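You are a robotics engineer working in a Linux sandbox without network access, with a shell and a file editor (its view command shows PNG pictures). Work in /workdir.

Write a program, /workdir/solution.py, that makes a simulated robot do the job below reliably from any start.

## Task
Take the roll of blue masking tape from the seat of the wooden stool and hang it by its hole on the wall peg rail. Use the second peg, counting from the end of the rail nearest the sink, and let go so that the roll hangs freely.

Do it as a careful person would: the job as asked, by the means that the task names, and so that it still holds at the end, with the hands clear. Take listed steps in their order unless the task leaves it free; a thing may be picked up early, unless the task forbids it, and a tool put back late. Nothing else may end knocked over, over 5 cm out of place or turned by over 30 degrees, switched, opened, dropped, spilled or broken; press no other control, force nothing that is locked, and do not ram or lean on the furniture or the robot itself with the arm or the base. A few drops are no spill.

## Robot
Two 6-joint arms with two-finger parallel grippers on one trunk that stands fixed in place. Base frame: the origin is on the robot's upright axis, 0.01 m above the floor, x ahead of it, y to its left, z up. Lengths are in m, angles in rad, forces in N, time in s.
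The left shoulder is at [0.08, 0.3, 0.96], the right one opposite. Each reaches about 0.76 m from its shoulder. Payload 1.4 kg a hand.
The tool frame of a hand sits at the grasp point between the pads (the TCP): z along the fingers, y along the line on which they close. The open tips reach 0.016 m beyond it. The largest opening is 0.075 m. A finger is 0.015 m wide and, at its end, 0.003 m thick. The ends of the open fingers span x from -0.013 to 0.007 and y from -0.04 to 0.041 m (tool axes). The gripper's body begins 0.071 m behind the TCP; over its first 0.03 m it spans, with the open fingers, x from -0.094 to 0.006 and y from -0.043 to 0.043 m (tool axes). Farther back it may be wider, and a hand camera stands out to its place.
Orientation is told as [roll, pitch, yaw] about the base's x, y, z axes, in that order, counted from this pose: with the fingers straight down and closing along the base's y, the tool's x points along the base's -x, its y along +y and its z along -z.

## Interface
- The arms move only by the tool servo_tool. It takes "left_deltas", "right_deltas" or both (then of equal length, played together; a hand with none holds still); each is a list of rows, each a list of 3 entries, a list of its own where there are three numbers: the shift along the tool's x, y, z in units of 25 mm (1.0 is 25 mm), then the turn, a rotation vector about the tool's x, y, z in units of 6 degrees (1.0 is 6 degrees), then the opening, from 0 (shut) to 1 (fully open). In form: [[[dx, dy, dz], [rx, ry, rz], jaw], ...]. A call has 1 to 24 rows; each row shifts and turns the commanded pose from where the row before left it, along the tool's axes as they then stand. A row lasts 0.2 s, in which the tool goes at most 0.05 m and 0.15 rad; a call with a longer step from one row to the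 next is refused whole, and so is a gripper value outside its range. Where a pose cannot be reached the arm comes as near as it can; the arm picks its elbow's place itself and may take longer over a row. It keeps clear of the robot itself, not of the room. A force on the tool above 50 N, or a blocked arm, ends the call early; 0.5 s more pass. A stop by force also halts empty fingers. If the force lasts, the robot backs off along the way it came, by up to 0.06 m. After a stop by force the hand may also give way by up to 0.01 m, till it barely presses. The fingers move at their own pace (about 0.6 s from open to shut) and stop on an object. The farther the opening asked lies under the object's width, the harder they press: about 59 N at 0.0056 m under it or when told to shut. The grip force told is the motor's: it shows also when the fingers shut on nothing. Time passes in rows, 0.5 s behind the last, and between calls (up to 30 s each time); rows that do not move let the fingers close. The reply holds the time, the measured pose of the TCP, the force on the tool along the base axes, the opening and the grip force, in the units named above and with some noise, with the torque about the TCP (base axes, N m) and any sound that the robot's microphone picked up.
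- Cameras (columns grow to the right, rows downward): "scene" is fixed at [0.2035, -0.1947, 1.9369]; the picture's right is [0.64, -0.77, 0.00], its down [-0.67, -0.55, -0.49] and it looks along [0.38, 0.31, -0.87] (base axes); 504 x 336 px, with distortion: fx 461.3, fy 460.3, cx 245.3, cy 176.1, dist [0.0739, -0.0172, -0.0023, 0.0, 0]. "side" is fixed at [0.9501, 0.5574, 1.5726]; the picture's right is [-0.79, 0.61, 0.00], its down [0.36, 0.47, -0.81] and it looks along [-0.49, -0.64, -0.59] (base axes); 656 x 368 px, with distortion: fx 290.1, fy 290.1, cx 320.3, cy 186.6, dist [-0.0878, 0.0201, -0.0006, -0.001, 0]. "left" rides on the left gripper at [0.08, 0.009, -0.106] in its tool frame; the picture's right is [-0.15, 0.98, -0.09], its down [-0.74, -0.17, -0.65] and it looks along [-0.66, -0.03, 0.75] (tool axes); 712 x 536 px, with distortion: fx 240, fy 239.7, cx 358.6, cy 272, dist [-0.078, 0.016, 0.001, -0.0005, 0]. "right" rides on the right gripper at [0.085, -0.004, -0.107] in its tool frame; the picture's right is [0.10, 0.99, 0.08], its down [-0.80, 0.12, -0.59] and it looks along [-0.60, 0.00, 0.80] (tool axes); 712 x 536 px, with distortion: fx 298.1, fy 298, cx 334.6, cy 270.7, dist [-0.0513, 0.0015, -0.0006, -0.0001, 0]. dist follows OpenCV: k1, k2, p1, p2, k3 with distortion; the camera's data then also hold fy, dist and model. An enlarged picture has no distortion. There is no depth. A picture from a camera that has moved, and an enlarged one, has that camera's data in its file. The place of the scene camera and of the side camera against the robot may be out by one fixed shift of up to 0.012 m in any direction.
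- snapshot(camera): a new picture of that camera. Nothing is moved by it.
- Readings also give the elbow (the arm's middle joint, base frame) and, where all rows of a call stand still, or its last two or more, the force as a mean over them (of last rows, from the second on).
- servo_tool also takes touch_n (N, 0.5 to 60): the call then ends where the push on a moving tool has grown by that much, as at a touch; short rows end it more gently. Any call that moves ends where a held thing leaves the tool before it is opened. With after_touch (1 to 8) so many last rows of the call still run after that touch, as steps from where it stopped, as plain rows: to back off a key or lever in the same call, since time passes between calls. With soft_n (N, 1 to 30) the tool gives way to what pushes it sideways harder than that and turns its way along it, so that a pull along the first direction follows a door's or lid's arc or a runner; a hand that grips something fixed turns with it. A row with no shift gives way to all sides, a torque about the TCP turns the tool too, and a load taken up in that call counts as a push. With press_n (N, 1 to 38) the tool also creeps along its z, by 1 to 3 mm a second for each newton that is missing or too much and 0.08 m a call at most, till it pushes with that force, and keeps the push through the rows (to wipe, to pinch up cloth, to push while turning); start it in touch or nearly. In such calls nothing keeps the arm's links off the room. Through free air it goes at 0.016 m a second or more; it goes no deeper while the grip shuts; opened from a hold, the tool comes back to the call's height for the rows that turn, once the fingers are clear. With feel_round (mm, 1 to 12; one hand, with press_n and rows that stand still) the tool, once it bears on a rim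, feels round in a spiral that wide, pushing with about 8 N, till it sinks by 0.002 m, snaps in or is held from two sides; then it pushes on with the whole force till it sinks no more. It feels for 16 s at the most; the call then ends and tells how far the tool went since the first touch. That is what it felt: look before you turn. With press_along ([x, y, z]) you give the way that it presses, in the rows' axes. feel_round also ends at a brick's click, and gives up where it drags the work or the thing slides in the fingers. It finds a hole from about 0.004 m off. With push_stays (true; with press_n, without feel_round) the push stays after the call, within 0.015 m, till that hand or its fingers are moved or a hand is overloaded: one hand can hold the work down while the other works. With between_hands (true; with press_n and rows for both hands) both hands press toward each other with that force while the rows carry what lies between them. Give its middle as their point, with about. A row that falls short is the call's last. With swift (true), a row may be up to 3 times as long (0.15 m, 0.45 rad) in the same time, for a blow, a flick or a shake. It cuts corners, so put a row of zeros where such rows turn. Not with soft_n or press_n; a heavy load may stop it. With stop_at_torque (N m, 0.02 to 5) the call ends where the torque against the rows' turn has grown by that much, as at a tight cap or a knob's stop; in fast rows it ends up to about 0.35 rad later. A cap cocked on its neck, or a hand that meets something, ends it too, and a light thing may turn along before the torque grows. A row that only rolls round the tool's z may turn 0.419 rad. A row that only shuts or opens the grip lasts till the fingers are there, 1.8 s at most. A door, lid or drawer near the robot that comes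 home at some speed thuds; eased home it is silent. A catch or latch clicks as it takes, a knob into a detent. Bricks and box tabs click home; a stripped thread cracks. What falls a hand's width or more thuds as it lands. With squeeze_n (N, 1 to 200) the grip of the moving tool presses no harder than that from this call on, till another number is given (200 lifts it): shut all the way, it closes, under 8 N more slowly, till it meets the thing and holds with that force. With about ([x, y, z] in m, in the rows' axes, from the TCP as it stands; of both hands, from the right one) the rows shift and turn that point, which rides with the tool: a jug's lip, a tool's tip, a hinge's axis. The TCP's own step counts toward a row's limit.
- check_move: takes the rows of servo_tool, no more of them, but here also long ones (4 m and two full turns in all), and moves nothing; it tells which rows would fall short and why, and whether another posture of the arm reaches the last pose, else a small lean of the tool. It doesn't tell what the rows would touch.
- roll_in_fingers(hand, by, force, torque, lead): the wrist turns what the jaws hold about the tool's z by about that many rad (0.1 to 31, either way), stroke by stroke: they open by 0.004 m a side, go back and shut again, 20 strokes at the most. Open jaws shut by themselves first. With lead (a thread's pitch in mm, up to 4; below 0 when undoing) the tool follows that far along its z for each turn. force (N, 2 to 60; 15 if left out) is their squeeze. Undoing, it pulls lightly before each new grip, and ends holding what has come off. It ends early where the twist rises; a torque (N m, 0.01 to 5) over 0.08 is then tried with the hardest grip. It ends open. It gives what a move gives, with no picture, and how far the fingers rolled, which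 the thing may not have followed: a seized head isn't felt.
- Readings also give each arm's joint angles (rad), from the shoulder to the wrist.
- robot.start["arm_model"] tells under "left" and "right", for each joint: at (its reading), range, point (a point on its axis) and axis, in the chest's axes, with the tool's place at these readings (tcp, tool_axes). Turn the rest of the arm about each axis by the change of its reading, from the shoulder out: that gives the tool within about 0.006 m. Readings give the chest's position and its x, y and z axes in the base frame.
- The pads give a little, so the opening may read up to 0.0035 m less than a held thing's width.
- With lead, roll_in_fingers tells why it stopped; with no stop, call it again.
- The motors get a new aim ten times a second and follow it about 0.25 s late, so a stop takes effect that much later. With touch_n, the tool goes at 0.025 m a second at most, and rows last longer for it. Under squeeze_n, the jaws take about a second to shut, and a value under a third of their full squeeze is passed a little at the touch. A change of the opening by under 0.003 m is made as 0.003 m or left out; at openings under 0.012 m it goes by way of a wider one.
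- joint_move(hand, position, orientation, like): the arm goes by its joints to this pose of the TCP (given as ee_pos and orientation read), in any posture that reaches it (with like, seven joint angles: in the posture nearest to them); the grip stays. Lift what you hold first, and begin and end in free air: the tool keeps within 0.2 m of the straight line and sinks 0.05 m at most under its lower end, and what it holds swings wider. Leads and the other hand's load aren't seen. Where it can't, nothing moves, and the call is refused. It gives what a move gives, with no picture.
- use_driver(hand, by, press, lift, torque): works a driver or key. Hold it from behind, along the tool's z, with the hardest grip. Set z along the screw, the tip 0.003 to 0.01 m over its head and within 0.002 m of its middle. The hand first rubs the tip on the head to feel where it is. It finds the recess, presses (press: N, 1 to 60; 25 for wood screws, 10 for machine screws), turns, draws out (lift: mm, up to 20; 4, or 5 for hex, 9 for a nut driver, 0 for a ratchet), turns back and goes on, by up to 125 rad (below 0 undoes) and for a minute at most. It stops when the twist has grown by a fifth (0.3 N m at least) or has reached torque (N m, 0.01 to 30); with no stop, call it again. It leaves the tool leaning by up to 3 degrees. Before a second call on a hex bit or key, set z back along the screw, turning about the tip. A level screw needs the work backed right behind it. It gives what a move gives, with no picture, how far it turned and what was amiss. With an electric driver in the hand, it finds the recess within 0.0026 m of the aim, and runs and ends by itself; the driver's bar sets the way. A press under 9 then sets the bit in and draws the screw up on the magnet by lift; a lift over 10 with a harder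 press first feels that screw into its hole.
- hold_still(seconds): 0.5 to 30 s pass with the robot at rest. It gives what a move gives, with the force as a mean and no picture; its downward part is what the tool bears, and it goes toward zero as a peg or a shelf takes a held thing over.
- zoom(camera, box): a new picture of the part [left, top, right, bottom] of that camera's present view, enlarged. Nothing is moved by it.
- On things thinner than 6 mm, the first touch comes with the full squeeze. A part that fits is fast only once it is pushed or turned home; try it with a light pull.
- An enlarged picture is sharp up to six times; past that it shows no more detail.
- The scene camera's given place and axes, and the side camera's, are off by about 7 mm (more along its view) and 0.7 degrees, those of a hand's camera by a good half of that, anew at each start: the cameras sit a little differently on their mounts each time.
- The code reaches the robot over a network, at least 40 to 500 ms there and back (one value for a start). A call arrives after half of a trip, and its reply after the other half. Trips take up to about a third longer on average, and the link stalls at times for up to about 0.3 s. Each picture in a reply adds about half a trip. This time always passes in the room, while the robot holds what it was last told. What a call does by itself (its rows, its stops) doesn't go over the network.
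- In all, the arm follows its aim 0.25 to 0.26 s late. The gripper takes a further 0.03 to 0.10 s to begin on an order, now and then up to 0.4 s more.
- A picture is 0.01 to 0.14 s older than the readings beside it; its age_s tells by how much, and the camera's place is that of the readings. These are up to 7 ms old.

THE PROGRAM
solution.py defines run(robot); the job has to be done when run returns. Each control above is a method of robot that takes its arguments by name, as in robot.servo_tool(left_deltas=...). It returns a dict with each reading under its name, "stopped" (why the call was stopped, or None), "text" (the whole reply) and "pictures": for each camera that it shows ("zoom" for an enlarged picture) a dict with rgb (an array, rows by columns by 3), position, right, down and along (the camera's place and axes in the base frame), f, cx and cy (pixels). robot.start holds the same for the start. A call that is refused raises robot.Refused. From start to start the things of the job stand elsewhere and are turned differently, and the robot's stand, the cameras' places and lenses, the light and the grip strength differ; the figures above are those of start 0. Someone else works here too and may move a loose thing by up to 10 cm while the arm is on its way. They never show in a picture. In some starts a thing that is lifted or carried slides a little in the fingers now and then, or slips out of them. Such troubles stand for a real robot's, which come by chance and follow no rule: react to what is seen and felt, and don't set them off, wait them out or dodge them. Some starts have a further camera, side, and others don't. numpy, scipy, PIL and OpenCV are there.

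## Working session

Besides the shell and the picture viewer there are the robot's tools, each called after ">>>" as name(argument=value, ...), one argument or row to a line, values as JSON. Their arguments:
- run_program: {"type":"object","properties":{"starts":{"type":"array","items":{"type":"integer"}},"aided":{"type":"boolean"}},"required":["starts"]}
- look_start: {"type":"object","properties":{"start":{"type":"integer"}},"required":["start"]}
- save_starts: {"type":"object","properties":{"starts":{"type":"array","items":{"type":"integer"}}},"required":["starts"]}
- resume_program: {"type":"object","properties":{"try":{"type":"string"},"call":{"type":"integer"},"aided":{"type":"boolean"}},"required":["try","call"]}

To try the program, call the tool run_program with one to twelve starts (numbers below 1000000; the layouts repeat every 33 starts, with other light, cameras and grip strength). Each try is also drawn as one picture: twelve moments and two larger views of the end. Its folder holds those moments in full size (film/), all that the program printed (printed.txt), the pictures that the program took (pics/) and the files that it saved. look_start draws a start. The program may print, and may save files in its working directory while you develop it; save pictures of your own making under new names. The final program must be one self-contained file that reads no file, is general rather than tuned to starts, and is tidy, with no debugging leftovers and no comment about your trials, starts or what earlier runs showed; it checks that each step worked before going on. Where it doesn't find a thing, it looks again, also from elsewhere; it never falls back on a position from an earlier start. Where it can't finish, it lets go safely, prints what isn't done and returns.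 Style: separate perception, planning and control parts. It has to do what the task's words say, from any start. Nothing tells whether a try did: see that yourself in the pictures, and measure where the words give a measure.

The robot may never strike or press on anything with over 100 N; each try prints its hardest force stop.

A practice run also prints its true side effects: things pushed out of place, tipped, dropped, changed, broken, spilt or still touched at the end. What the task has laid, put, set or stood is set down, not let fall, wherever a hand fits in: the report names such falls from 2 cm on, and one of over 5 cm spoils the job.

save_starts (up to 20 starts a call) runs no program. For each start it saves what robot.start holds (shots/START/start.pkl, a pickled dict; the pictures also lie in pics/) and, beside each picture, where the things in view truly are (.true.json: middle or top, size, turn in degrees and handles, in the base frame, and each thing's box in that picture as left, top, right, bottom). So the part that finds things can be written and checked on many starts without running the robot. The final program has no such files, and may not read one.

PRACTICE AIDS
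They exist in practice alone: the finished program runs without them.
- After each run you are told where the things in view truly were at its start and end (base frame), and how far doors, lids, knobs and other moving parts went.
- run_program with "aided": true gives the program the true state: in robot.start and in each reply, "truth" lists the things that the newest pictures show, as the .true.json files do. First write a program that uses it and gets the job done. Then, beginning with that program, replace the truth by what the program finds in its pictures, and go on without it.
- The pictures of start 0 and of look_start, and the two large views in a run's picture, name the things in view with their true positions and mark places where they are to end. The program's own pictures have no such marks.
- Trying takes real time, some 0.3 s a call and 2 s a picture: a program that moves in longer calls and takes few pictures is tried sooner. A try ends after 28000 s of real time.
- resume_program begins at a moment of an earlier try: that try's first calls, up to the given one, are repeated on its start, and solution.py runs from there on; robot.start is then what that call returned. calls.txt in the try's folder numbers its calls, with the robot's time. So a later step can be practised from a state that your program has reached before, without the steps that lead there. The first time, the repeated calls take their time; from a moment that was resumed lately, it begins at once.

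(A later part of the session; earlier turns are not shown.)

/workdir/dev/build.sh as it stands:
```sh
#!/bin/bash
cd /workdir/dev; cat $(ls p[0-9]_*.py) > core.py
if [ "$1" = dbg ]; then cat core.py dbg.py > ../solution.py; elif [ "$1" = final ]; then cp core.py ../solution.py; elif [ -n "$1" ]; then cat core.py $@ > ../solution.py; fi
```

```bash
cd /workdir/dev && cat p1_perc.py
```

```text
# ----------------------------------------------------------------------------------------------
# Perception
# ----------------------------------------------------------------------------------------------

class Picture:
    """A camera picture with the geometry of its camera."""

    def __init__(self, data):
        self.rgb = np.asarray(data["rgb"], np.float32)
        self.size = np.array(self.rgb.shape[1::-1])
        axes = np.array([data["right"], data["down"], data["along"]], float).T
        self.pose = Pose(np.array(data["position"], float), turn(turn_vector(axes)))
        self.focal = np.array([data["f"], data.get("fy", data["f"])], float)
        self.middle = np.array([data["cx"], data["cy"]], float)
        self.dist = np.array(data.get("dist", np.zeros(5)), float)
        self.sight_range = np.full(self.rgb.shape[:2], 99, np.float32)
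        self._smooth(0.8)

    def _smooth(self, blur):
        self.log_colour = np.log(cv2.GaussianBlur(self.rgb, (0, 0), blur) + 12)
        self.blueness = self.log_colour @ np.float32([-0.85, -0.15, 1.0])
        slopes = np.dstack([cv2.Sobel(self.log_colour, cv2.CV_32F, 1, 0),
                            cv2.Sobel(self.log_colour, cv2.CV_32F, 0, 1)])
        grain = max(np.percentile(norm(slopes), 35), 0.02)
        self.slopes = slopes / grain

    def blurred(self, blur):
        other = copy.copy(self)
        other._smooth(blur)
        return other

    def hide(self, solids):
        """Disregard what lies behind these convex solids, each given by its corners."""
        def distance(corners):
            return float(norm(corners - self.pose.pos).min())

        for corners in sorted(solids, key=distance, reverse=True):
            hull = cv2.convexHull(np.int32(np.clip(self.project(corners), -3000, 3000)))
            cv2.fillConvexPoly(self.sight_range, hull, distance(corners))

    def taken_from(self, pose):
        other = copy.copy(self)
        other.pose = pose
        return other

    def project(self, points):
        """Pixels of points; those behind or far beside the camera land outside the picture."""
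        seen = self.pose.local(points)
        x, y = np.moveaxis(seen[..., :2] / np.maximum(seen[..., 2:], 1e-3), -1, 0)
        k1, k2, p1, p2, k3 = self.dist
        r = np.minimum(x * x + y * y, 5.0)
        gain = 1 + r * (k1 + r * (k2 + r * k3)) + 2 * np.clip(p1 * y + p2 * x, -0.1, 0.1)
        return np.stack([x * gain + p2 * r, y * gain + p1 * r], -1) * self.focal + self.middle

    def rays(self, pixels):
        flat = (np.reshape(pixels, (-1, 1, 2)) - self.middle) / self.focal
        flat = cv2.undistortPoints(flat, np.eye(3), self.dist)[:, 0]
        return unit(np.c_[flat, np.ones(len(flat))] @ self.pose.axes.T)

    def holds(self, pixels):
        return np.all((pixels >= 3) & (pixels <= self.size - 4), axis=-1)

    def shows(self, points, pixels):
        """Whether points, which lie at these pixels, are in the picture and not hidden."""
        column, row = np.moveaxis(np.clip(pixels, 0, self.size - 1).astype(int), -1, 0)
        return self.holds(pixels) & (norm(points - self.pose.pos) < self.sight_range[row, column])

    def trace(self, points, tangents):
        """Pixels of an outline, and its unit normals there (to the left of the tangents)."""
        pixels = self.project(points)
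        along = unit(self.project(points + 1e-4 * tangents) - pixels)
        return pixels, np.stack([along[..., 1], -along[..., 0]], -1)

    def contrast(self, pixels, directions):
        """Strength of the change of colour along the given directions."""
        both = sample(self.slopes, pixels)
        return norm(both[..., :3] * directions[..., :1] + both[..., 3:] * directions[..., 1:])

    def edge_match(self, pixels, normals):
        """Near 1 on a clear edge with that normal, 0 on average anywhere else."""
        across = self.contrast(pixels, normals) ** 2
        along = self.contrast(pixels, normals[..., ::-1] * [1, -1]) ** 2
        return self.holds(pixels) * (across - along) / (across + along + 4.0)

    def blue_drop(self, pixels, normals):
        """How much less blue the picture gets along the normals."""
        return -rise(self.blueness, pixels, normals)

    def brightening(self, pixels, normals):
        """How much brighter the picture gets along the normals."""
        return rise(self.log_colour, pixels, normals).mean(axis=-1)


def sample(image, pixels):
    """Values of an image between its pixels."""
    where = [pixels[..., 1], pixels[..., 0]]
    if image.ndim == 2:
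        return ndimage.map_coordinates(image, where, order=1, mode="nearest")
    return np.stack([sample(image[..., k], pixels) for k in range(image.shape[2])], -1)


def rise(image, pixels, normals):
    return sample(image, pixels + 1.5 * normals) - sample(image, pixels - 1.5 * normals)


def nearest_edges(strength, pixels, normals, reach):
    """Pixels of the strongest edge within reach along each normal, and its strength."""
    offsets = np.linspace(-reach, reach, 2 * int(3 * reach) + 1)
    probes = pixels[:, None] + offsets[:, None] * normals[:, None]
    values = strength(probes, np.broadcast_to(normals[:, None], probes.shape))
    peaks = np.zeros_like(values)
    inner = values[:, 1:-1]
    peaks[:, 1:-1] = inner * ((inner >= values[:, :-2]) & (inner >= values[:, 2:]))
    best = np.argmax(peaks * np.exp(-(offsets / reach) ** 2), axis=1)
    rows = np.arange(len(pixels))
    return probes[rows, best], peaks[rows, best]


def fit_outline(draw, strength, least, start, spread, reaches):
    """Parameters that lay an outline on a picture's edges.

    draw(parameters) gives the outline's pixels, normals and visibility. Edges weaker than
    least are ignored, and spread tells how far from zero each parameter is expected to lie.
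    """
    best = np.array(start, float)
    for reach in reaches:
        pixels, normals, visible = draw(best)
        edges, values = nearest_edges(strength, pixels, normals, reach)
        use = visible & (values > least)
        gaps = np.sum((edges - pixels) * normals, -1)[use]
        effect = np.stack([np.sum((draw(best + step)[0] - pixels) * normals, -1)[use] / 1e-3
                           for step in 1e-3 * np.diag(spread)], -1)
        change = np.zeros(len(best))
        for _ in range(6):
            weights = 1 / (1 + ((gaps - effect @ change) / (0.25 * reach)) ** 2)
            change = np.linalg.solve(effect.T * weights @ effect + 4 * np.eye(len(best)),
                                     effect.T * weights @ gaps - 4 * best / spread)
        best = best + change * spread
    return best


@dataclass(frozen=True)
class Rail:
    """The peg rail: its frame (see the rail axes above) and its scale."""
    pose: Pose
    scale: float

    def point(self, local):
        return self.pose.point(self.scale * np.asarray(local))

    def on_peg(self, peg, distance):
        return self.point(peg * PEG_PITCH * X + distance * PEG_AXIS)

    def passes_through(self, roll):
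        """Whether the target peg goes through the roll's hole, with its knob well out of it."""
        root, along = self.on_peg(TARGET_PEG, 0.0), self.pose.axes @ PEG_AXIS
        distance = (roll.centre - root) @ roll.axis / (along @ roll.axis)
        return (distance < self.scale * KNOB_AT - roll.half_width
                and norm(root + distance * along - roll.centre) < 0.8 * roll.radius)

    def renumbered(self, first):
        """The same line of pegs, beginning at the place that is now numbered first."""
        return replace(self, pose=Pose(self.on_peg(first, 0.0), self.pose.axes))

    def _draw(self, picture, points, tangents, visible):
        points = self.point(points)
        pixels, normals = picture.trace(points, tangents @ self.pose.axes.T)
        return pixels, normals, visible & picture.shows(points, pixels)

    def draw_pegs(self, picture, pegs):
        """Pixels, normals and visibility of the pegs' outlines, a row for each peg."""
        eye = self.pose.local(picture.pose.pos) / self.scale
        roots = np.array(pegs)[:, None, None] * PEG_PITCH * X
        knobs = roots + KNOB_AT * PEG_AXIS
        sight = unit(knobs - eye)
        across = unit(np.cross(sight, PEG_AXIS))
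        outward = np.cross(across, sight)
        angles = np.linspace(-2.1, 2.1, 12)[:, None]
        stations = np.tile(np.linspace(0.008, 0.05, 6), 2)[:, None]
        sides = np.repeat([-1, 1], 6)[:, None]
        knob = knobs + KNOB_RADIUS * (np.cos(angles) * outward + np.sin(angles) * across)
        shaft = roots + stations * PEG_AXIS + sides * SHAFT_RADIUS * across
        tangents = [np.cos(angles) * across - np.sin(angles) * outward,
                    np.broadcast_to(PEG_AXIS, shaft.shape)]
        clear_of_knob = norm(np.cross(shaft - knobs, sight)) > 1.1 * KNOB_RADIUS
        return self._draw(picture, np.hstack([knob, shaft]), np.hstack(tangents),
                          np.hstack([np.ones_like(clear_of_knob), clear_of_knob]))

    def draw_board(self, picture, pegs):
        """The same for the upper and lower outline of the board around each peg."""
        eye = self.pose.local(picture.pose.pos) / self.scale
        heights = np.repeat([BOARD_BOTTOM, BOARD_TOP], 6)[:, None]
        along = np.array(pegs)[:, None, None] + np.tile(np.linspace(-0.4, 0.4, 6), 2)[:, None]
        points = along * PEG_PITCH * X + heights * Z + (eye[2] / heights > 1) * BOARD_DEPTH * Y
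        return self._draw(picture, points, np.broadcast_to(X, points.shape), True)

    def draw(self, picture, pegs=range(PEG_COUNT)):
        """Pegs and board as one outline."""
        parts = zip(self.draw_pegs(picture, pegs), self.draw_board(picture, pegs))
        return [np.concatenate(np.hstack(part)) for part in parts]

    def match(self, picture):
        """From 0 to 1, how well the part of the rail that is in view lies on the picture's edges."""
        pixels, normals, visible = self.draw(picture)
        return picture.edge_match(pixels, normals)[visible].sum() / max(visible.sum(), 16)

    def evidence(self, picture, pegs):
        """For each place, how much the picture speaks for (+) or against (-) a peg there."""
        pixels, normals, visible = self.draw(picture, pegs)
        votes = visible * (picture.edge_match(pixels, normals) - 0.25)
        return votes.reshape(len(pegs), -1).mean(axis=1)

    def end_evidence(self, picture):
        """The same for the board's ending just before the first peg."""
        points = np.linspace(BOARD_BOTTOM, BOARD_TOP, 14)[1:-1, None] * Z - BOARD_OVERHANG * X
        pixels, normals, visible = self._draw(picture, points, Z, True)
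        return 0.5 * np.mean(visible * (picture.edge_match(pixels, normals) - 0.25))


def bright_spots(picture, count=160):
    """Pixels of the clearest bright spots of about a knob's size."""
    size = KNOB_RADIUS * picture.focal[0] / max(1.2 * (picture.pose.pos[2] - PEG_HEIGHT), 0.7)
    smooth = cv2.GaussianBlur(picture.log_colour.mean(axis=2), (0, 0), 0.6 * size)
    xx, xy, yy = (cv2.Sobel(smooth, cv2.CV_32F, 2 - k, k) for k in range(3))
    bulge = -(xx + yy) / 2 - 0.8 * np.hypot((xx - yy) / 2, xy)
    rows, columns = np.nonzero(bulge == ndimage.maximum_filter(bulge, int(2 * size) + 1))
    best = np.argsort(-bulge[rows, columns])[:count]
    return np.c_[columns[best], rows[best]].astype(float)


def rails_through_spots(picture):
    """Every rail that has two bright spots as neighbouring knobs and faces the robot."""
    eye = picture.pose.pos
    rays = picture.rays(bright_spots(picture))
    rays = rays[rays[:, 2] < -0.1]
    knob = KNOB_AT * PEG_AXIS
    for a, b in itertools.permutations(rays / -rays[:, 2:], 2):
        drop = PEG_PITCH / np.hypot(*(b - a)[:2])
        scale = eye[2] / (PEG_HEIGHT + knob[2] + drop)
        if SCALE_RANGE[0] < scale < SCALE_RANGE[1]:
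            axes = turn(np.arctan2(b[1] - a[1], b[0] - a[0]) * Z)
            pose = Pose(eye + scale * (drop * a - axes @ knob), axes)
            if pose.local(np.zeros(3))[1] < -0.2:
                yield Rail(pose, scale)


def best_shift(picture, outline, reach, step=1.0):
    """The shift in pixels that lays an outline best on the picture's edges."""
    pixels, normals, visible = outline
    offsets = np.arange(-int(reach / step), int(reach / step) + 1) * step
    shifts = np.stack(np.meshgrid(offsets, offsets), -1).reshape(-1, 2)
    match = picture.edge_match(pixels[visible] + shifts[:, None], normals[visible])
    return shifts[np.argmax(match.sum(axis=1) - norm(shifts) / reach)]


def fit_rail(picture, guess, pegs):
    """The level rail near the guess that fits a fixed camera's picture best."""
    eye = picture.pose.pos
    origin = picture.project(guess.pose.pos) + best_shift(picture, guess.draw(picture, pegs), 6)

    def varied(p):
        scale = guess.scale + p[3]
        sight = picture.rays(origin + p[:2])[0]
        root = eye + sight * (PEG_HEIGHT * scale - eye[2]) / min(sight[2], -0.05)
        return Rail(Pose(root, turn(p[2] * Z) @ guess.pose.axes), scale)

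    return varied(fit_outline(lambda p: varied(p).draw(picture, pegs), picture.contrast, 2.0,
                              np.zeros(4), np.array([10, 10, 0.1, 0.05]), (4, 3, 2)))


def find_peg_line(picture):
    """The row of pegs in a fixed camera's picture, numbered from any of them, or None."""
    near, places = range(-1, 3), range(1 - PEG_COUNT, PEG_COUNT)
    guesses = sorted(rails_through_spots(picture),
                     key=lambda rail: -np.maximum(rail.evidence(picture, near), -0.15).sum())
    best, most = None, 0.7
    for rail in guesses[:10]:
        for pegs in range(2), near, places:
            rail = fit_rail(picture, rail, pegs)
        support = np.maximum(rail.evidence(picture, places), 0).sum()
        if support > most and SCALE_RANGE[0] < rail.scale < SCALE_RANGE[1]:
            best, most = rail, support
    return best


def count_pegs(rail, pictures):
    """The rail numbered from its sink end, and by how much that count beats any other."""
    places = range(-PEG_COUNT, 2 * PEG_COUNT)
    pegs = sum(rail.evidence(picture, places) for picture in pictures)
    totals = np.convolve(pegs, np.ones(PEG_COUNT), "valid")
    totals += [sum(rail.renumbered(first).end_evidence(picture) for picture in pictures)
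               for first in places[:len(totals)]]
    second, best = np.argsort(totals + 1e-3 * np.arange(len(totals)))[-2:]
    return rail.renumbered(places[best]), totals[best] - totals[second]


@dataclass(frozen=True)
class Roll:
    """The roll of tape: its middle, the direction of its hole and its outer radius."""
    centre: np.ndarray
    axis: np.ndarray
    radius: float

    @property
    def half_width(self):
        return HALF_WIDTH_SHARE * self.radius

    def ring(self, share, count):
        """Points round the roll's middle, at that share of its radius."""
        return self.centre + share * self.radius * circle(count) @ turn_between(Z, self.axis).T

    def carried_by(self, pose):
        return Roll(pose.point(self.centre), pose.axes @ self.axis, self.radius)

    def lying_at(self, spot):
        """This roll at the same height, over or under another point."""
        return replace(self, centre=np.r_[spot[:2], self.centre[2]])

    def distance_to(self, other):
        return norm(other.centre - self.centre)

    def draw(self, picture):
        """Pixels, outward normals and visibility of the outline of the blue part.

        It consists of the far rim, the near rim, the core and the two straight sides.
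        """
        to_eye = picture.pose.pos - self.centre
        face = self.axis * np.copysign(1, to_eye @ self.axis)
        aside = to_eye - (to_eye @ face) * face
        near, across = unit(aside), np.cross(face, unit(aside))
        flank = np.arccos(self.radius / max(norm(aside), self.radius))
        shows_face, shows_side = unit(to_eye) @ face > 0.2, flank > 0.5
        sides = np.repeat([-1, 1], 8)
        parts = [(np.linspace(-flank, flank, 22)[1:-1], 1, -1, -1, 0, shows_side),
                 (np.linspace(flank, 2 * np.pi - flank, 42)[1:-1], 1, 1, -1, 0, True),
                 (np.linspace(0, 2 * np.pi, 49)[1:], CORE_SHARE, 1, 1, 0, shows_face),
                 (sides * flank, 1, np.tile(np.linspace(-0.7, 0.7, 8), 2), 0, -sides, shows_side)]
        angle, share, level, round_rim, along_axis, visible = np.hstack(
            [np.broadcast_arrays(*part) for part in parts])[..., None]
        radial = np.cos(angle) * near + np.sin(angle) * across
        points = self.centre + share * self.radius * radial + level * self.half_width * face
        tangents = round_rim * np.cross(face, radial) + along_axis * face
        pixels, normals = picture.trace(points, tangents)
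        return pixels, normals, picture.holds(pixels) & (visible[:, 0] > 0)

    def match(self, picture):
        """The share of the outline at which the picture shows the edge of something blue."""
        pixels, normals, visible = self.draw(picture)
        edged = visible & (picture.blue_drop(pixels, normals) > 0.15)
        return edged.sum() / max(visible.sum(), 80)


def fit_roll(picture, guess, wobble):
    """The roll near the guess that fits the picture best; its axis may turn by about wobble."""
    def varied(p):
        return Roll(guess.centre + p[:3], turn(p[3:]) @ guess.axis, guess.radius)

    size = min(guess.radius * picture.focal[0] / norm(guess.centre - picture.pose.pos), 150)
    reaches = np.maximum(size * np.array([0.2, 0.14, 0.1, 0.06, 0.04, 0.02]), 2)
    return varied(fit_outline(lambda p: varied(p).draw(picture), picture.blue_drop, 0.12,
                              np.zeros(6), np.repeat([0.5 * guess.radius, wobble], 3), reaches))


def blue_patches(picture):
    """Outlines of the largest blue patches, at several degrees of blue."""
    blueness = cv2.GaussianBlur(picture.blueness, (0, 0), 1.0)
    plain, bluest = np.median(blueness), np.sort(blueness, axis=None)[-40]
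    for share in 0.75, 0.55, 0.35:
        mask = np.uint8(blueness > plain + share * (bluest - plain))
        outlines, _ = cv2.findContours(mask, cv2.RETR_EXTERNAL, cv2.CHAIN_APPROX_NONE)
        for outline in sorted(outlines, key=cv2.contourArea)[-4:]:
            if cv2.contourArea(outline) > 20:
                yield outline[:, 0].astype(float)


def roll_guesses(picture, like):
    """Middles at which a roll with the radius and axis of the given one may lie."""
    eye = picture.pose.pos
    yield like.centre
    for patch, normal in itertools.product(blue_patches(picture),
                                           (like.axis, unit(like.centre - eye))):
        plane = Pose(like.centre, turn_between(Z, normal))
        rays = picture.rays(patch)
        depths = (like.centre - eye) @ normal / (rays @ normal)
        if depths.min() > 0:
            flat = plane.local(eye + depths[:, None] * rays)[:, :2] / like.radius
            middle, size = cv2.minEnclosingCircle(np.float32(flat))
            if 0.4 < size < 1.8:
                sight = plane.point(like.radius * np.r_[middle, 0]) - eye
                yield from (eye + sight, eye + sight / size)


def find_roll(picture, like, wobble, plausible):
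    """The best fit of a roll that has the radius and about the axis of the given one, or None."""
    fits = [fit_roll(picture, replace(like, centre=centre), wobble)
            for centre in roll_guesses(picture, like)]
    fits = [roll for roll in fits if plausible(roll) and roll.match(picture) > 0.45]
    if not fits:
        return None
    return fit_roll(picture, max(fits, key=lambda roll: roll.match(picture)), wobble)


def find_seat(picture, near, reach, scale):
    """The middle of the stool's seat, within reach of the given point and at its height."""
    rim, coarse = circle(60), picture.blurred(2.0)
    offsets = np.arange(-reach, reach, 0.01)
    middles = near + np.stack(np.meshgrid(offsets, offsets, 0), -1).reshape(-1, 3)
    outlines = coarse.trace(middles[:, None] + SEAT_RADIUS * scale * rim, np.cross(Z, rim))
    return middles[np.argmax(coarse.edge_match(*outlines).sum(axis=1))]


def find_camera_mount(picture, opening):
    """A hand camera's pose in tool axes, corrected by where its picture shows the fingers."""
    edges = np.linspace(FINGER[[0, 4]], FINGER[[1, 5]], 12).reshape(-1, 3) + opening / 2 * Y
    along = np.tile(unit(FINGER[[1, 5]] - FINGER[[0, 4]]), (12, 1))
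    points = np.vstack([edges, edges * [1, -1, 1]])
    tangents = np.vstack([along, along * [-1, 1, -1]])

    def draw(shift):
        pixels, normals = picture.trace(points - shift[..., None, :], tangents)
        return pixels, normals, picture.holds(pixels)

    coarse = picture.blurred(1.5)
    shifts = CHANCE.normal(size=(3000, 3)) * 0.006
    outlines = draw(shifts)[:2]
    match = (coarse.edge_match(*outlines) * (coarse.brightening(*outlines) > 0)).mean(axis=1)
    shift = fit_outline(draw, picture.brightening, 0.05,
                        shifts[np.argmax(match - 300 * norm(shifts) ** 2)],
                        np.full(3, 0.02), (5, 3, 2))
    seen = picture.edge_match(*draw(shift)[:2]).mean() > 0.6
    return picture.pose.shifted(shift) if seen else picture.pose


def hand_solids(opening, roll):
    """Convex solids in tool axes that cover what a hand's camera sees of the hand and the roll."""
    def slab(xs, ys, z):
        return list(itertools.product(xs, ys, [z]))

    solids = [slab((-0.1, 0.012), (-0.06, 0.06), -0.06) + slab((-0.1, 0.01), (-0.06, 0.06), -0.15)]
    for side in -1, 1:
        solids.append(slab((-0.016, 0.011), side * (opening / 2 + np.array([-0.005, 0.008])), 0.02)
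                      + slab((-0.08, -0.005), side * (opening / 2 + np.array([-0.005, 0.046])), -0.065))
    rims = np.array([roll.ring(share, 24) + level * roll.half_width * roll.axis
                     for share in (HOLE_SHARE - 0.04, 1.04) for level in (-1.05, 1.05)])
    solids += [np.vstack([rims[:, k - 1], rims[:, k]]) for k in range(24)]
    return [np.array(solid) for solid in solids]


@dataclass(frozen=True)
class Estimate:
    """What is known of the error of an arm's readings.

    spread holds the steps (as columns) by which it may be out; place(error) is the tool's pose.
    """
    error: np.ndarray
    spread: np.ndarray
    place: Callable

    @property
    def tool(self):
        return self.place(self.error)

    def varied(self, noise):
        return replace(self, error=self.error + noise @ self.spread.T)


def locate_by_roll(estimate, held, seen, eye):
    """The estimate after a far camera at eye has seen the roll that is held (in tool axes)."""
    across = turn_between(Z, unit(seen.centre - eye))

    def misfit(noise):
        roll = held.carried_by(estimate.varied(noise).tool)
        return np.r_[(roll.centre - seen.centre) @ across / [0.002, 0.002, 0.025],
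                     (roll.axis - seen.axis) / 0.06]

    now = misfit(np.zeros(6))
    effect = np.stack([misfit(step) - now for step in 1e-3 * np.eye(6)], -1) / 1e-3
    variance = np.linalg.inv(effect.T @ effect + np.eye(6))
    return replace(estimate.varied(-variance @ effect.T @ now),
                   spread=estimate.spread @ np.linalg.cholesky(variance))


def locate_by_rail(estimate, picture, camera, rail):
    """The estimate at which the rail fits the picture of the hand's camera best."""
    places = range(-1, PEG_COUNT)

    def moved(view, noise):
        return view.taken_from(estimate.varied(noise).tool @ camera)

    def best_of(view, options, count):
        def misfit(noise):
            support = np.maximum(rail.evidence(moved(view, noise), places), 0).sum()
            return 0.003 * noise @ noise - support

        return np.array(sorted(options, key=misfit)[:count])

    def fitted(view, noise, reaches):
        pegs = np.array(places)[rail.evidence(moved(view, noise), places) > -0.1]
        return fit_outline(lambda p: rail.draw(moved(view, p), np.union1d(pegs, TARGET_PEG)),
                           view.contrast, 2.0, noise, np.ones(6), reaches)

    coarse = picture.blurred(2.5)
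    best = np.zeros((1, 6))
    for scatter, samples, kept in (1.2, 1800, 16), (0.8, 600, 8), (0.4, 300, 6):
        options = best_of(coarse, CHANCE.choice(best, samples)
                          + scatter * CHANCE.normal(size=(samples, 6)), kept)
        fits = [fitted(picture, fitted(coarse, noise, (20, 14, 10, 7)), (6, 4, 3, 2))
                for noise in (*best, *options)]
        best = best_of(picture, [*best, *fits], 3)
    return estimate.varied(best[0])
```

```bash
cd /workdir/dev && cat p4_ctl.py dbg.py inj1.py inj2.py s2.sh ed.py
```

```text
# ----------------------------------------------------------------------------------------------
# Control
# ----------------------------------------------------------------------------------------------

TOUCH_FORCE = 25     # N; just above what the joints' friction adds to the force that is read
EMPTY_WIDTH = 0.006  # fingers closer than this hold nothing

# The shift and turn by which the command may lead the tool; most upward, since a load makes it sag.
LEAD_RANGE = ([-0.02, -0.02, -0.015, -0.11, -0.11, -0.06], [0.02, 0.02, 0.04, 0.11, 0.11, 0.06])


class Link:
    """The robot, with its latest readings."""

    def __init__(self, robot):
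        self.robot = robot
        self.readings = dict(robot.start)
        self.fixed_cameras = {name: Picture(robot.start["pictures"][name])
                              for name in ("scene", "side") if name in robot.start["pictures"]}

    def call(self, control, **arguments):
        try:
            reply = getattr(self.robot, control)(**arguments)
        except self.robot.Refused as refusal:
            raise Trouble(f"{control} was refused: {refusal}") from refusal
        self.readings.update(reply)
        return reply

    def picture(self, camera):
        return Picture(self.call("snapshot", camera=camera)["pictures"][camera])

    def zoom(self, camera, middle, half):
        size = self.fixed_cameras[camera].size
        middle = np.clip(middle, 0, size)
        box = np.clip([middle - half, middle + half], 0, size).astype(int).ravel().tolist()
        return Picture(self.call("zoom", camera=camera, box=box)["pictures"]["zoom"])

    def close_up(self, camera, point, reach):
        """An enlarged picture of what lies within reach of a point, from a fixed camera."""
        whole = self.fixed_cameras[camera]
        half = max(reach * whole.focal[0] / norm(point - whole.pose.pos), 20)
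        return self.zoom(camera, whole.project(point), half)

    def survey(self):
        """Each fixed camera's name with its pictures: the whole view, then enlarged parts."""
        for camera, whole in self.fixed_cameras.items():
            yield camera, self.picture(camera)
            for middle in itertools.product((0.3, 0.7), repeat=2):
                yield camera, self.zoom(camera, middle * whole.size, 0.3 * whole.size)


class Hand:
    """One arm with its gripper and its camera."""

    def __init__(self, link, side):
        self.link, self.side = link, side
        self.arm = Arm(link.robot.start, side)
        self.aim = self.read_pose  # the commanded pose, which the soft joints trail
        self.jaw = self.width
        self.grip = None
        self.way_back = []         # poses that lead out of a tight place, the nearest last
        picture = Picture(link.robot.start["pictures"][side])
        self.camera = find_camera_mount(picture.taken_from(self.pose.inverse() @ picture.pose),
                                        self.width)

    def reading(self, name):
        return np.array(self.link.readings[f"{self.side}_{name}"], float)

    @property
    def read_pose(self):
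        axes = Rotation.from_euler("xyz", self.reading("orientation")).as_matrix() @ FACE_DOWN
        return Pose(self.reading("ee_pos"), axes)

    @property
    def pose(self):
        return self.arm.displaced(self.read_pose, self.arm.error)

    @property
    def joints(self):
        return self.reading("joint angles")[self.arm.real_joints]

    @property
    def width(self):
        return float(self.reading("gripper_width"))

    @property
    def shape(self):
        return hand_balls(max(self.width, self.jaw), self.grip and self.grip.roll)

    def balls(self):
        return self.arm.balls(self.joints[None], self.shape)

    def estimate(self, doubt):
        """The arm's present error, which may be out by about that shift and turn."""
        read = self.read_pose
        return Estimate(self.arm.error, np.diag(np.repeat(doubt, 3)),
                        lambda error: self.arm.displaced(read, error))

    def look(self):
        return self.link.picture(self.side).taken_from(self.pose @ self.camera)

    def _play(self, aims, **options):
        """Aim at each pose in turn, a row for each. Tells whether all rows were played."""
        jaw = min(self.jaw / FULL_OPENING, 1.0)
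        for first in range(0, len(aims), 24):
            part = [self.aim, *aims[first:first + 24]]
            steps = [a.inverse() @ b for a, b in zip(part, part[1:])]
            rows = [[(step.pos / 0.025).tolist(),
                     (turn_vector(step.axes) / np.radians(6)).tolist(), jaw] for step in steps]
            reply = self.link.call("servo_tool", **{f"{self.side}_deltas": rows}, **options)
            self.aim = self.read_pose if reply["stopped"] else part[-1]
            if self.grip and self.width < EMPTY_WIDTH:
                self.grip = None
                raise Trouble("the roll slipped out of the fingers")
            if reply["stopped"]:
                return False
        return True

    def shut(self):
        self.jaw = 0.0
        self._play([self.aim] * 3)

    def open(self, width):
        """Open by degrees, so that the roll settles without a jolt."""
        self.grip = None
        for opening in *(self.width + np.array([0.001, 0.0042, 0.0074, 0.015])), width:
            self.jaw = opening
            self._play([self.aim] * 2)

    def _head_for(self, goal, lead, **options):
        step = self.aim.step_to(self.arm.displaced(goal, -self.arm.error).nudged(lead))
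        rows = int(max(norm(step[:3]) / 0.012, norm(step[3:]) / 0.08)) + 1
        return self._play([self.aim.nudged(step * (k + 1) / rows) for k in range(rows)], **options)

    def is_at(self, goal, tolerance):
        return norm(goal.pos - self.pose.pos) < tolerance

    def move_to(self, goal, tolerance, **options):
        """Go straight to a pose, making up for the joints' lag."""
        for _ in range(4):
            lead = np.clip(self.read_pose.step_to(self.aim), *LEAD_RANGE)
            if not self._head_for(goal, lead, **options) or self.is_at(goal, tolerance):
                return

    def advance(self, goal):
        """Go gently into a tight place and note the way back."""
        self.way_back.append(self.pose)
        self.move_to(goal, 0.002, touch_n=TOUCH_FORCE)

    def lower(self, goal):
        """The same with no allowance for sag, so that a support there bears just the load."""
        self.way_back.append(self.pose)
        self._head_for(goal, np.zeros(6), touch_n=TOUCH_FORCE)

    def withdraw(self):
        while self.way_back:
            self.move_to(self.way_back.pop(), 0.01)

    def travel(self, room, goal):
        """Go to these joint angles by a clear way."""
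        poses = self.arm.forward(plan_path(self.arm, room, self.shape, self.joints, goal))[0]
        aims = self.arm.displaced(poses, -self.arm.error)
        kept = [aims[0]]
        for k in range(1, len(aims.pos)):
            step = kept[-1].step_to(aims[k])
            if norm(step[:3]) > 0.035 or norm(step[3:]) > 0.13:
                kept.append(aims[k - 1])
        if not self._play(kept + [aims[-1]] * 2) or not self.is_at(poses[-1], 0.04):
            raise Trouble(f"the {self.side} arm was held up on its way")




import pickle, time
class Rec:
    def __init__(s,robot): s.r=robot; s.start=robot.start; s.Refused=robot.Refused; s.calls=[]; s.T={t['name']:t for t in robot.start.get('truth',[])}; s.T0=dict(s.T); s.t=0
    def __getattr__(s,n):
        def f(**k):
            rep=getattr(s.r,n)(**k); s.T.update({t['name']:t for t in rep.get('truth',[])}); s.t=rep.get('time_s',s.t)
            s.calls.append((n,k,{**rep,'pictures':{c:{**p,'rgb':cv2.imencode('.png',np.asarray(p['rgb']))[1]} for c,p in rep['pictures'].items()}}))
            if rep['stopped']: log('STOP',rep['stopped'],rep.get('left_contact_force'),rep.get('right_contact_force'))
            for l in rep['text'].split('\n'):
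                if n=='servo_tool' and not l.startswith(('time_s','left','right','chest','stopped')): log('TEXT',l)
            return rep
        return f
def log(*a): print(len(REC.calls),f'{REC.t:.0f}s',*a,file=LOG,flush=True)
def mm(v): return (np.array(v)*1000).round(0).astype(int)
def dg(v): return np.degrees(v).round(1)
def true_rail():
    T=REC.T0; t=T['second peg rail hook']; sc=(t['top'][2]-T['masking tape']['centre'][2])/0.563; ax=turn(np.radians(t['yaw'])*Z)
    return Rail(Pose(np.array(t['top'])-sc*ax@(PEG_PITCH*X+0.0335*PEG_AXIS+0.008*Z),ax),sc)
def tape(): return np.array(REC.T['masking tape']['centre']) if REC.T else np.zeros(3)
def wrap(cls,name,after):
    old=getattr(cls,name) if cls else globals()[name]
    def new(*a,**k):
        try: r=old(*a,**k)
        except Trouble as e: log('TROUBLE in',name,e); raise
        after(r,*a); return r
    if cls: setattr(cls,name,new)
    else: globals()[name]=new
def rel(rail,p): return rail.pose.axes.T@(p-rail.on_peg(1,0))
def pk(P): return (P.pos,P.axes)
def a_rail(r,job):
    if REC.T: tr=true_rail(); log('rail err',mm(rel(tr,r[0].on_peg(1,0))),dg(tr.pose.step_to(r[0].pose)[5]),round(r[0].scale/tr.scale,3))
def a_loc(r,est,pic,cam,rail):
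    s=r.error-est.error; v=pic.taken_from(r.tool@cam); log('  locate sup',round(rail.match(v),2),'step',mm(s[:3]),dg(s[3:]),'ev',rail.evidence(v,range(-1,7)).round(2))
def a_roll(r,est,held,seen,eye):
    job=JOB[0]; t=rel(true_rail(),tape()) if REC.T else 0
    log('  by_roll seen err',mm(rel(job.rail,seen.centre)-t),'post',mm(rel(job.rail,held.carried_by(r.tool).centre)-t),'before',mm(rel(job.rail,held.carried_by(est.tool).centre)-t))
JOB=[None]
_see=Job.see_rail
def see2(job,h,*a):
    JOB[0]=job; m=dict(n=len(REC.calls)+1,side=h.side,error=h.arm.error,camera=pk(h.camera),rail=(pk(job.rail.pose),job.rail.scale),args=a)
    r=_see(job,h,*a); m.update(grip=(pk(h.grip.frame),h.grip.radius),after=h.arm.error); MARKS.append(('see',m))
    est=rel(job.rail,h.pose.point(h.grip.frame.pos)); log('  see_rail',r is not None,'est',mm(est),'RELERR',mm(est-rel(true_rail(),tape())) if REC.T else '','armerr',mm(h.arm.error[:3]),dg(h.arm.error[3:]))
    return r
Job.see_rail=see2
def a_grip(r,job,h,e):
    g=r[0]; w=g.roll.carried_by(h.pose); MARKS.append(('grip',len(REC.calls),pk(r[1].pose),w.centre,w.axis,w.radius))
    d=e.frame.local(g.frame.pos); an=dg(e.frame.axes.T@g.roll.axis)[:2]
    if norm(d)>0.0015 or norm(an)>2 or not h.grip: log('  grip change',mm(d),an,'depth',mm(g.depth),'match',round(w.match(r[1]),2),'w',h.width)
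def a_pick(p,*a): log('PLAN',p.arm.side,'lean',-dg(turn_vector(p.grip.frame.axes)[1]),'side',np.sign(p.grip.frame.pos[1]),'cost',round(p.cost,2),'spot',p.spot)
def a_hang(H,job,h):
    q=h.arm.inverse(H.route(job.rail,h.grip)[2]); log('hanging d',mm(H.depth),'into',(job.rail.pose.axes.T@H.axes@h.grip.roll.axis).round(2),'y',H.axes[2,1].round(2),'slack',h.arm.slack(q).round(2),'clear',mm(Room(job.rail).clearance(*h.arm.balls(q[None],hand_balls(0.018)))))
wrap(Job,'find_rail',a_rail); wrap(None,'locate_by_rail',a_loc); wrap(None,'locate_by_roll',a_roll); wrap(Job,'see_grip',a_grip); wrap(None,'plan_pick',a_pick); wrap(Job,'choose_hanging',a_hang)
wrap(Job,'search_roll',lambda r,job: log('search err',mm(r.centre-tape()),'seat',mm(job.seat-(REC.T['bar stool']['centre'] if 'bar stool' in REC.T else 0))[:2]))
wrap(Job,'see_lying_roll',lambda r,job,h,e: log('lying',r and (mm(r.centre-tape()),dg(r.axis[:2]),'vs expected',mm(r.centre-e.centre))))
wrap(None,'count_pegs',lambda r,rail,p: log('count margin',round(r[1],2),'shift',mm(norm(r[0].pose.pos-rail.pose.pos))))
for nm in 'advance','lower': wrap(Hand,nm,lambda r,h,g,nm=nm: log(nm,h.is_at(g,0.01),mm(h.pose.step_to(g)[:3]),h.reading('contact_force'),'slack',h.arm.slack(h.joints).round(2)))
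wrap(Hand,'travel',lambda r,h,room,g: log('travel',h.side,(h.joints-g).round(2),'clear',mm(room.clearance(*h.balls()))))
wrap(Hand,'open',lambda r,h,w: log('open',w))
wrap(Job,'roll_hangs',lambda r,job: log('HANGS',r,mm(rel(true_rail(),tape())) if REC.T else ''))
for n in 'hang','fetch','set_down': wrap(Job,n,lambda *a:None)
run0=run
def run(robot):
    global REC,LOG,MARKS
    np.set_printoptions(precision=3,suppress=True,linewidth=200,legacy='1.25')
    LOG=open('log.txt','w'); REC=Rec(robot); MARKS=[]
    try: run0(REC)
    finally: pickle.dump({'start':robot.start,'calls':REC.calls,'marks':MARKS},open('rec.pkl','wb'))
_fr=Job.find_rail
def fr(job):
    r,c,p=_fr(job); k=1 if int(r.pose.pos[2]*1e4)%2 else -1; log('INJECT miscount',k)
    return r.renumbered(k),c,[]
Job.find_rail=fr
_f=find_roll
def find_roll(p,*a):
    return None if norm(p.pose.pos-REC.start['pictures']['scene']['position'])<0.01 else _f(p,*a)
#!/bin/bash
for d in $(ls -dv /workdir/runs/$1_start*); do echo "$(basename $d | sed s/.*start//) $(grep PLAN $d/log.txt | tail -1 | awk '{print $4,$6,$8,$10}') | $(grep see_rail $d/log.txt | sed -E 's/.*see_rail (.).*RELERR ?(\[[^]]*\])?.*/\1\2/; s/ +/ /g; s/\[ /[/' | head -9| tr '\n' ' ') | $(grep "locate sup" $d/log.txt | head -9 | awk '{printf "%s ",$5}')| far $(grep -c by_roll $d/log.txt) | $(grep 'count margin' $d/log.txt | head -5| awk '{printf "%s ",$5}')"; grep -E "TROUBLE|STOP|TEXT|advance False|spot \[" $d/log.txt | grep -v "no longer" | cut -c1-130 | sed 's/^/     /'; done
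def sub(f,a,b):
    s=open(f).read(); assert s.count(a)==1,(f,s.count(a),a); open(f,'w').write(s.replace(a,b))
def between(f,a,b,new):
    s=open(f).read(); i=s.index(a); j=s.index(b,i) if b else len(s); open(f,'w').write(s[:i]+new+s[j:])
```

```bash
cd /workdir/dev && ./build.sh dbg && tail -3 ../solution.py && python3 -c "
for l in (27,12,22,1,26,16,23,24,31): print(l,[s for s in range(200,300) if s%33==l])"
```

```text
    LOG=open('log.txt','w'); REC=Rec(robot); MARKS=[]
    try: run0(REC)
    finally: pickle.dump({'start':robot.start,'calls':REC.calls,'marks':MARKS},open('rec.pkl','wb'))
27 [225, 258, 291]
12 [210, 243, 276]
22 [220, 253, 286]
1 [232, 265, 298]
26 [224, 257, 290]
16 [214, 247, 280]
23 [221, 254, 287]
24 [222, 255, 288]
31 [229, 262, 295]
```

>>> run_program(
  starts=[159,225,258,210,243,220,253,232,224,214,221,229],
  aided=true,
)

```text
start 159: the program ran to its end; ended at 111 s after 48 calls; force stops 0; side effects: none; picture: runs/024_start159/film.png
truly, at the start (base frame, m): masking tape middle [0.553, -0.043, 0.797], turned -104.0 degrees; second peg rail hook top [0.662, -0.179, 1.391], turned -133.0 degrees; bar stool middle [0.554, 0.022, 0.391], turned 137.0 degrees
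truly, at the end (base frame, m): masking tape middle [0.678, -0.192, 1.346], turned -126.0 degrees; second peg rail hook top [0.662, -0.179, 1.391], turned -133.0 degrees; bar stool middle [0.554, 0.022, 0.391], turned 137.0 degrees
The roll hangs on the second peg.

start 225: the program ran to its end; ended at 101 s after 46 calls; force stops 0; side effects: none; picture: runs/024_start225/film.png
truly, at the start (base frame, m): masking tape middle [0.553, -0.043, 0.797], turned -104.0 degrees; second peg rail hook top [0.662, -0.179, 1.391], turned -133.0 degrees; bar stool middle [0.554, 0.022, 0.391], turned 137.0 degrees
truly, at the end (base frame, m): masking tape middle [0.676, -0.193, 1.346], turned -126.0 degrees; second peg rail hook top [0.662, -0.179, 1.391], turned -133.0 degrees; bar stool middle [0.554, 0.022, 0.391], turned 137.0 degrees
The roll hangs on the second peg.

start 258: the program ran to its end; ended at 115 s after 56 calls; force stops 0; side effects: none; picture: runs/024_start258/film.png
truly, at the start (base frame, m): masking tape middle [0.553, -0.043, 0.797], turned -104.0 degrees; second peg rail hook top [0.662, -0.179, 1.391], turned -133.0 degrees; bar stool middle [0.554, 0.022, 0.391], turned 137.0 degrees
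truly, at the end (base frame, m): masking tape middle [0.674, -0.191, 1.346], turned -133.0 degrees; second peg rail hook top [0.662, -0.179, 1.391], turned -133.0 degrees; bar stool middle [0.554, 0.022, 0.391], turned 137.0 degrees
A step failed: the roll is no longer where it was.
The roll hangs on the second peg.

start 210: the program ran to its end; ended at 119 s after 54 calls; force stops 0; side effects: none; picture: runs/024_start210/film.png
truly, at the start (base frame, m): masking tape middle [0.502, 0.147, 0.803], turned -163.0 degrees; second peg rail hook top [0.624, -0.155, 1.396], turned -141.0 degrees; bar stool middle [0.552, 0.062, 0.398], turned 128.0 degrees
truly, at the end (base frame, m): masking tape middle [0.632, -0.165, 1.351], turned -139.0 degrees; second peg rail hook top [0.624, -0.155, 1.396], turned -141.0 degrees; bar stool middle [0.552, 0.062, 0.398], turned 128.0 degrees
A step failed: the roll is no longer where it was.
The roll hangs on the second peg.

start 243: the program ran to its end; ended at 174 s after 89 calls; force stops 0; side effects: none; picture: runs/024_start243/film.png
truly, at the start (base frame, m): masking tape middle [0.502, 0.147, 0.803], turned -163.0 degrees; second peg rail hook top [0.624, -0.155, 1.396], turned -141.0 degrees; bar stool middle [0.552, 0.062, 0.398], turned 128.0 degrees
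truly, at the end (base frame, m): masking tape middle [0.629, -0.162, 1.352], turned 57.0 degrees; second peg rail hook top [0.624, -0.155, 1.396], turned -141.0 degrees; bar stool middle [0.552, 0.062, 0.398], turned 128.0 degrees
A step failed: the roll is no longer where it was.
The roll hangs on the second peg.

start 220: the program ran to its end; ended at 112 s after 56 calls; force stops 0; side effects: none; picture: runs/024_start220/film.png
truly, at the start (base frame, m): masking tape middle [0.545, -0.237, 0.815], turned -56.0 degrees; second peg rail hook top [0.661, -0.528, 1.419], turned -141.0 degrees; bar stool middle [0.579, -0.31, 0.402], turned 130.0 degrees
truly, at the end (base frame, m): masking tape middle [0.668, -0.535, 1.374], turned -142.0 degrees; second peg rail hook top [0.661, -0.528, 1.419], turned -141.0 degrees
A step failed: the roll is no longer where it was.
The roll hangs on the second peg.

start 253: the program ran to its end; ended at 94 s after 44 calls; force stops 0; side effects: none; picture: runs/024_start253/film.png
truly, at the start (base frame, m): masking tape middle [0.545, -0.237, 0.815], turned -56.0 degrees; second peg rail hook top [0.661, -0.528, 1.419], turned -141.0 degrees; bar stool middle [0.579, -0.31, 0.402], turned 130.0 degrees
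truly, at the end (base frame, m): masking tape middle [0.673, -0.544, 1.373], turned -140.0 degrees; second peg rail hook top [0.661, -0.528, 1.419], turned -141.0 degrees
The roll hangs on the second peg.

start 232: the program ran to its end; ended at 214 s after 112 calls; force stops 0; side effects: none; picture: runs/024_start232/film.png
truly, at the start (base frame, m): masking tape middle [0.546, 0.068, 0.796], turned -17.0 degrees; second peg rail hook top [0.661, -0.192, 1.388], turned -134.0 degrees
truly, at the end (base frame, m): masking tape middle [0.672, -0.201, 1.344], turned 40.0 degrees; second peg rail hook top [0.661, -0.192, 1.388], turned -134.0 degrees
A step failed: the roll slipped out of the fingers.
A step failed: the roll slipped out of the fingers.
The roll hangs on the second peg.

start 224: the program ran to its end; ended at 177 s after 101 calls; force stops 0; side effects: none; picture: runs/024_start224/film.png
truly, at the start (base frame, m): masking tape middle [0.502, 0.037, 0.778], turned -64.0 degrees; second peg rail hook top [0.654, -0.164, 1.36], turned -140.0 degrees
truly, at the end (base frame, m): masking tape middle [0.649, -0.157, 1.32], turned -108.0 degrees; second peg rail hook top [0.654, -0.164, 1.36], turned -140.0 degrees
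A step failed: the roll slipped out of the fingers.
A step failed: the roll slipped out of the fingers.
The roll hangs on the second peg.

start 214: the program ran to its end; ended at 110 s after 52 calls; force stops 0; side effects: none; picture: runs/024_start214/film.png
truly, at the start (base frame, m): masking tape middle [0.586, -0.091, 0.803], turned -22.0 degrees; second peg rail hook top [0.661, -0.341, 1.403], turned -136.0 degrees; bar stool middle [0.551, -0.133, 0.394], turned 134.0 degrees
truly, at the end (base frame, m): masking tape middle [0.656, -0.335, 1.361], turned -128.0 degrees; second peg rail hook top [0.661, -0.341, 1.403], turned -136.0 degrees
A step failed: the roll is no longer where it was.
The roll hangs on the second peg.

start 221: the program ran to its end; ended at 94 s after 45 calls; force stops 0; side effects: none; picture: runs/024_start221/film.png
truly, at the start (base frame, m): masking tape middle [0.639, -0.146, 0.811], turned -115.0 degrees; second peg rail hook top [0.642, -0.359, 1.413], turned -132.0 degrees; bar stool middle [0.536, -0.143, 0.4], turned 146.0 degrees; cotton rag middle [0.77, 0.456, 0.982], its own corners [[0.757, 0.643, 0.982], [0.587, 0.451, 0.982], [0.78, 0.278, 0.982], [0.95, 0.469, 0.982]], 100% lying open
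truly, at the end (base frame, m): masking tape middle [0.636, -0.352, 1.37], turned -128.0 degrees; second peg rail hook top [0.642, -0.359, 1.413], turned -132.0 degrees; cotton rag middle [0.77, 0.456, 0.982], its own corners [[0.757, 0.643, 0.982], [0.587, 0.451, 0.982], [0.78, 0.278, 0.982], [0.95, 0.469, 0.982]], 100% lying open
The roll hangs on the second peg.

start 229: the program ran to its end; ended at 116 s after 50 calls; force stops 0; side effects: none; picture: runs/024_start229/film.png
truly, at the start (base frame, m): masking tape middle [0.2, -0.688, 0.81], turned 36.0 degrees; second peg rail hook top [0.004, -0.708, 1.413], turned 131.0 degrees
truly, at the end (base frame, m): masking tape middle [0.009, -0.703, 1.371], turned -16.0 degrees; second peg rail hook top [0.004, -0.708, 1.413], turned 131.0 degrees
The roll hangs on the second peg.
```

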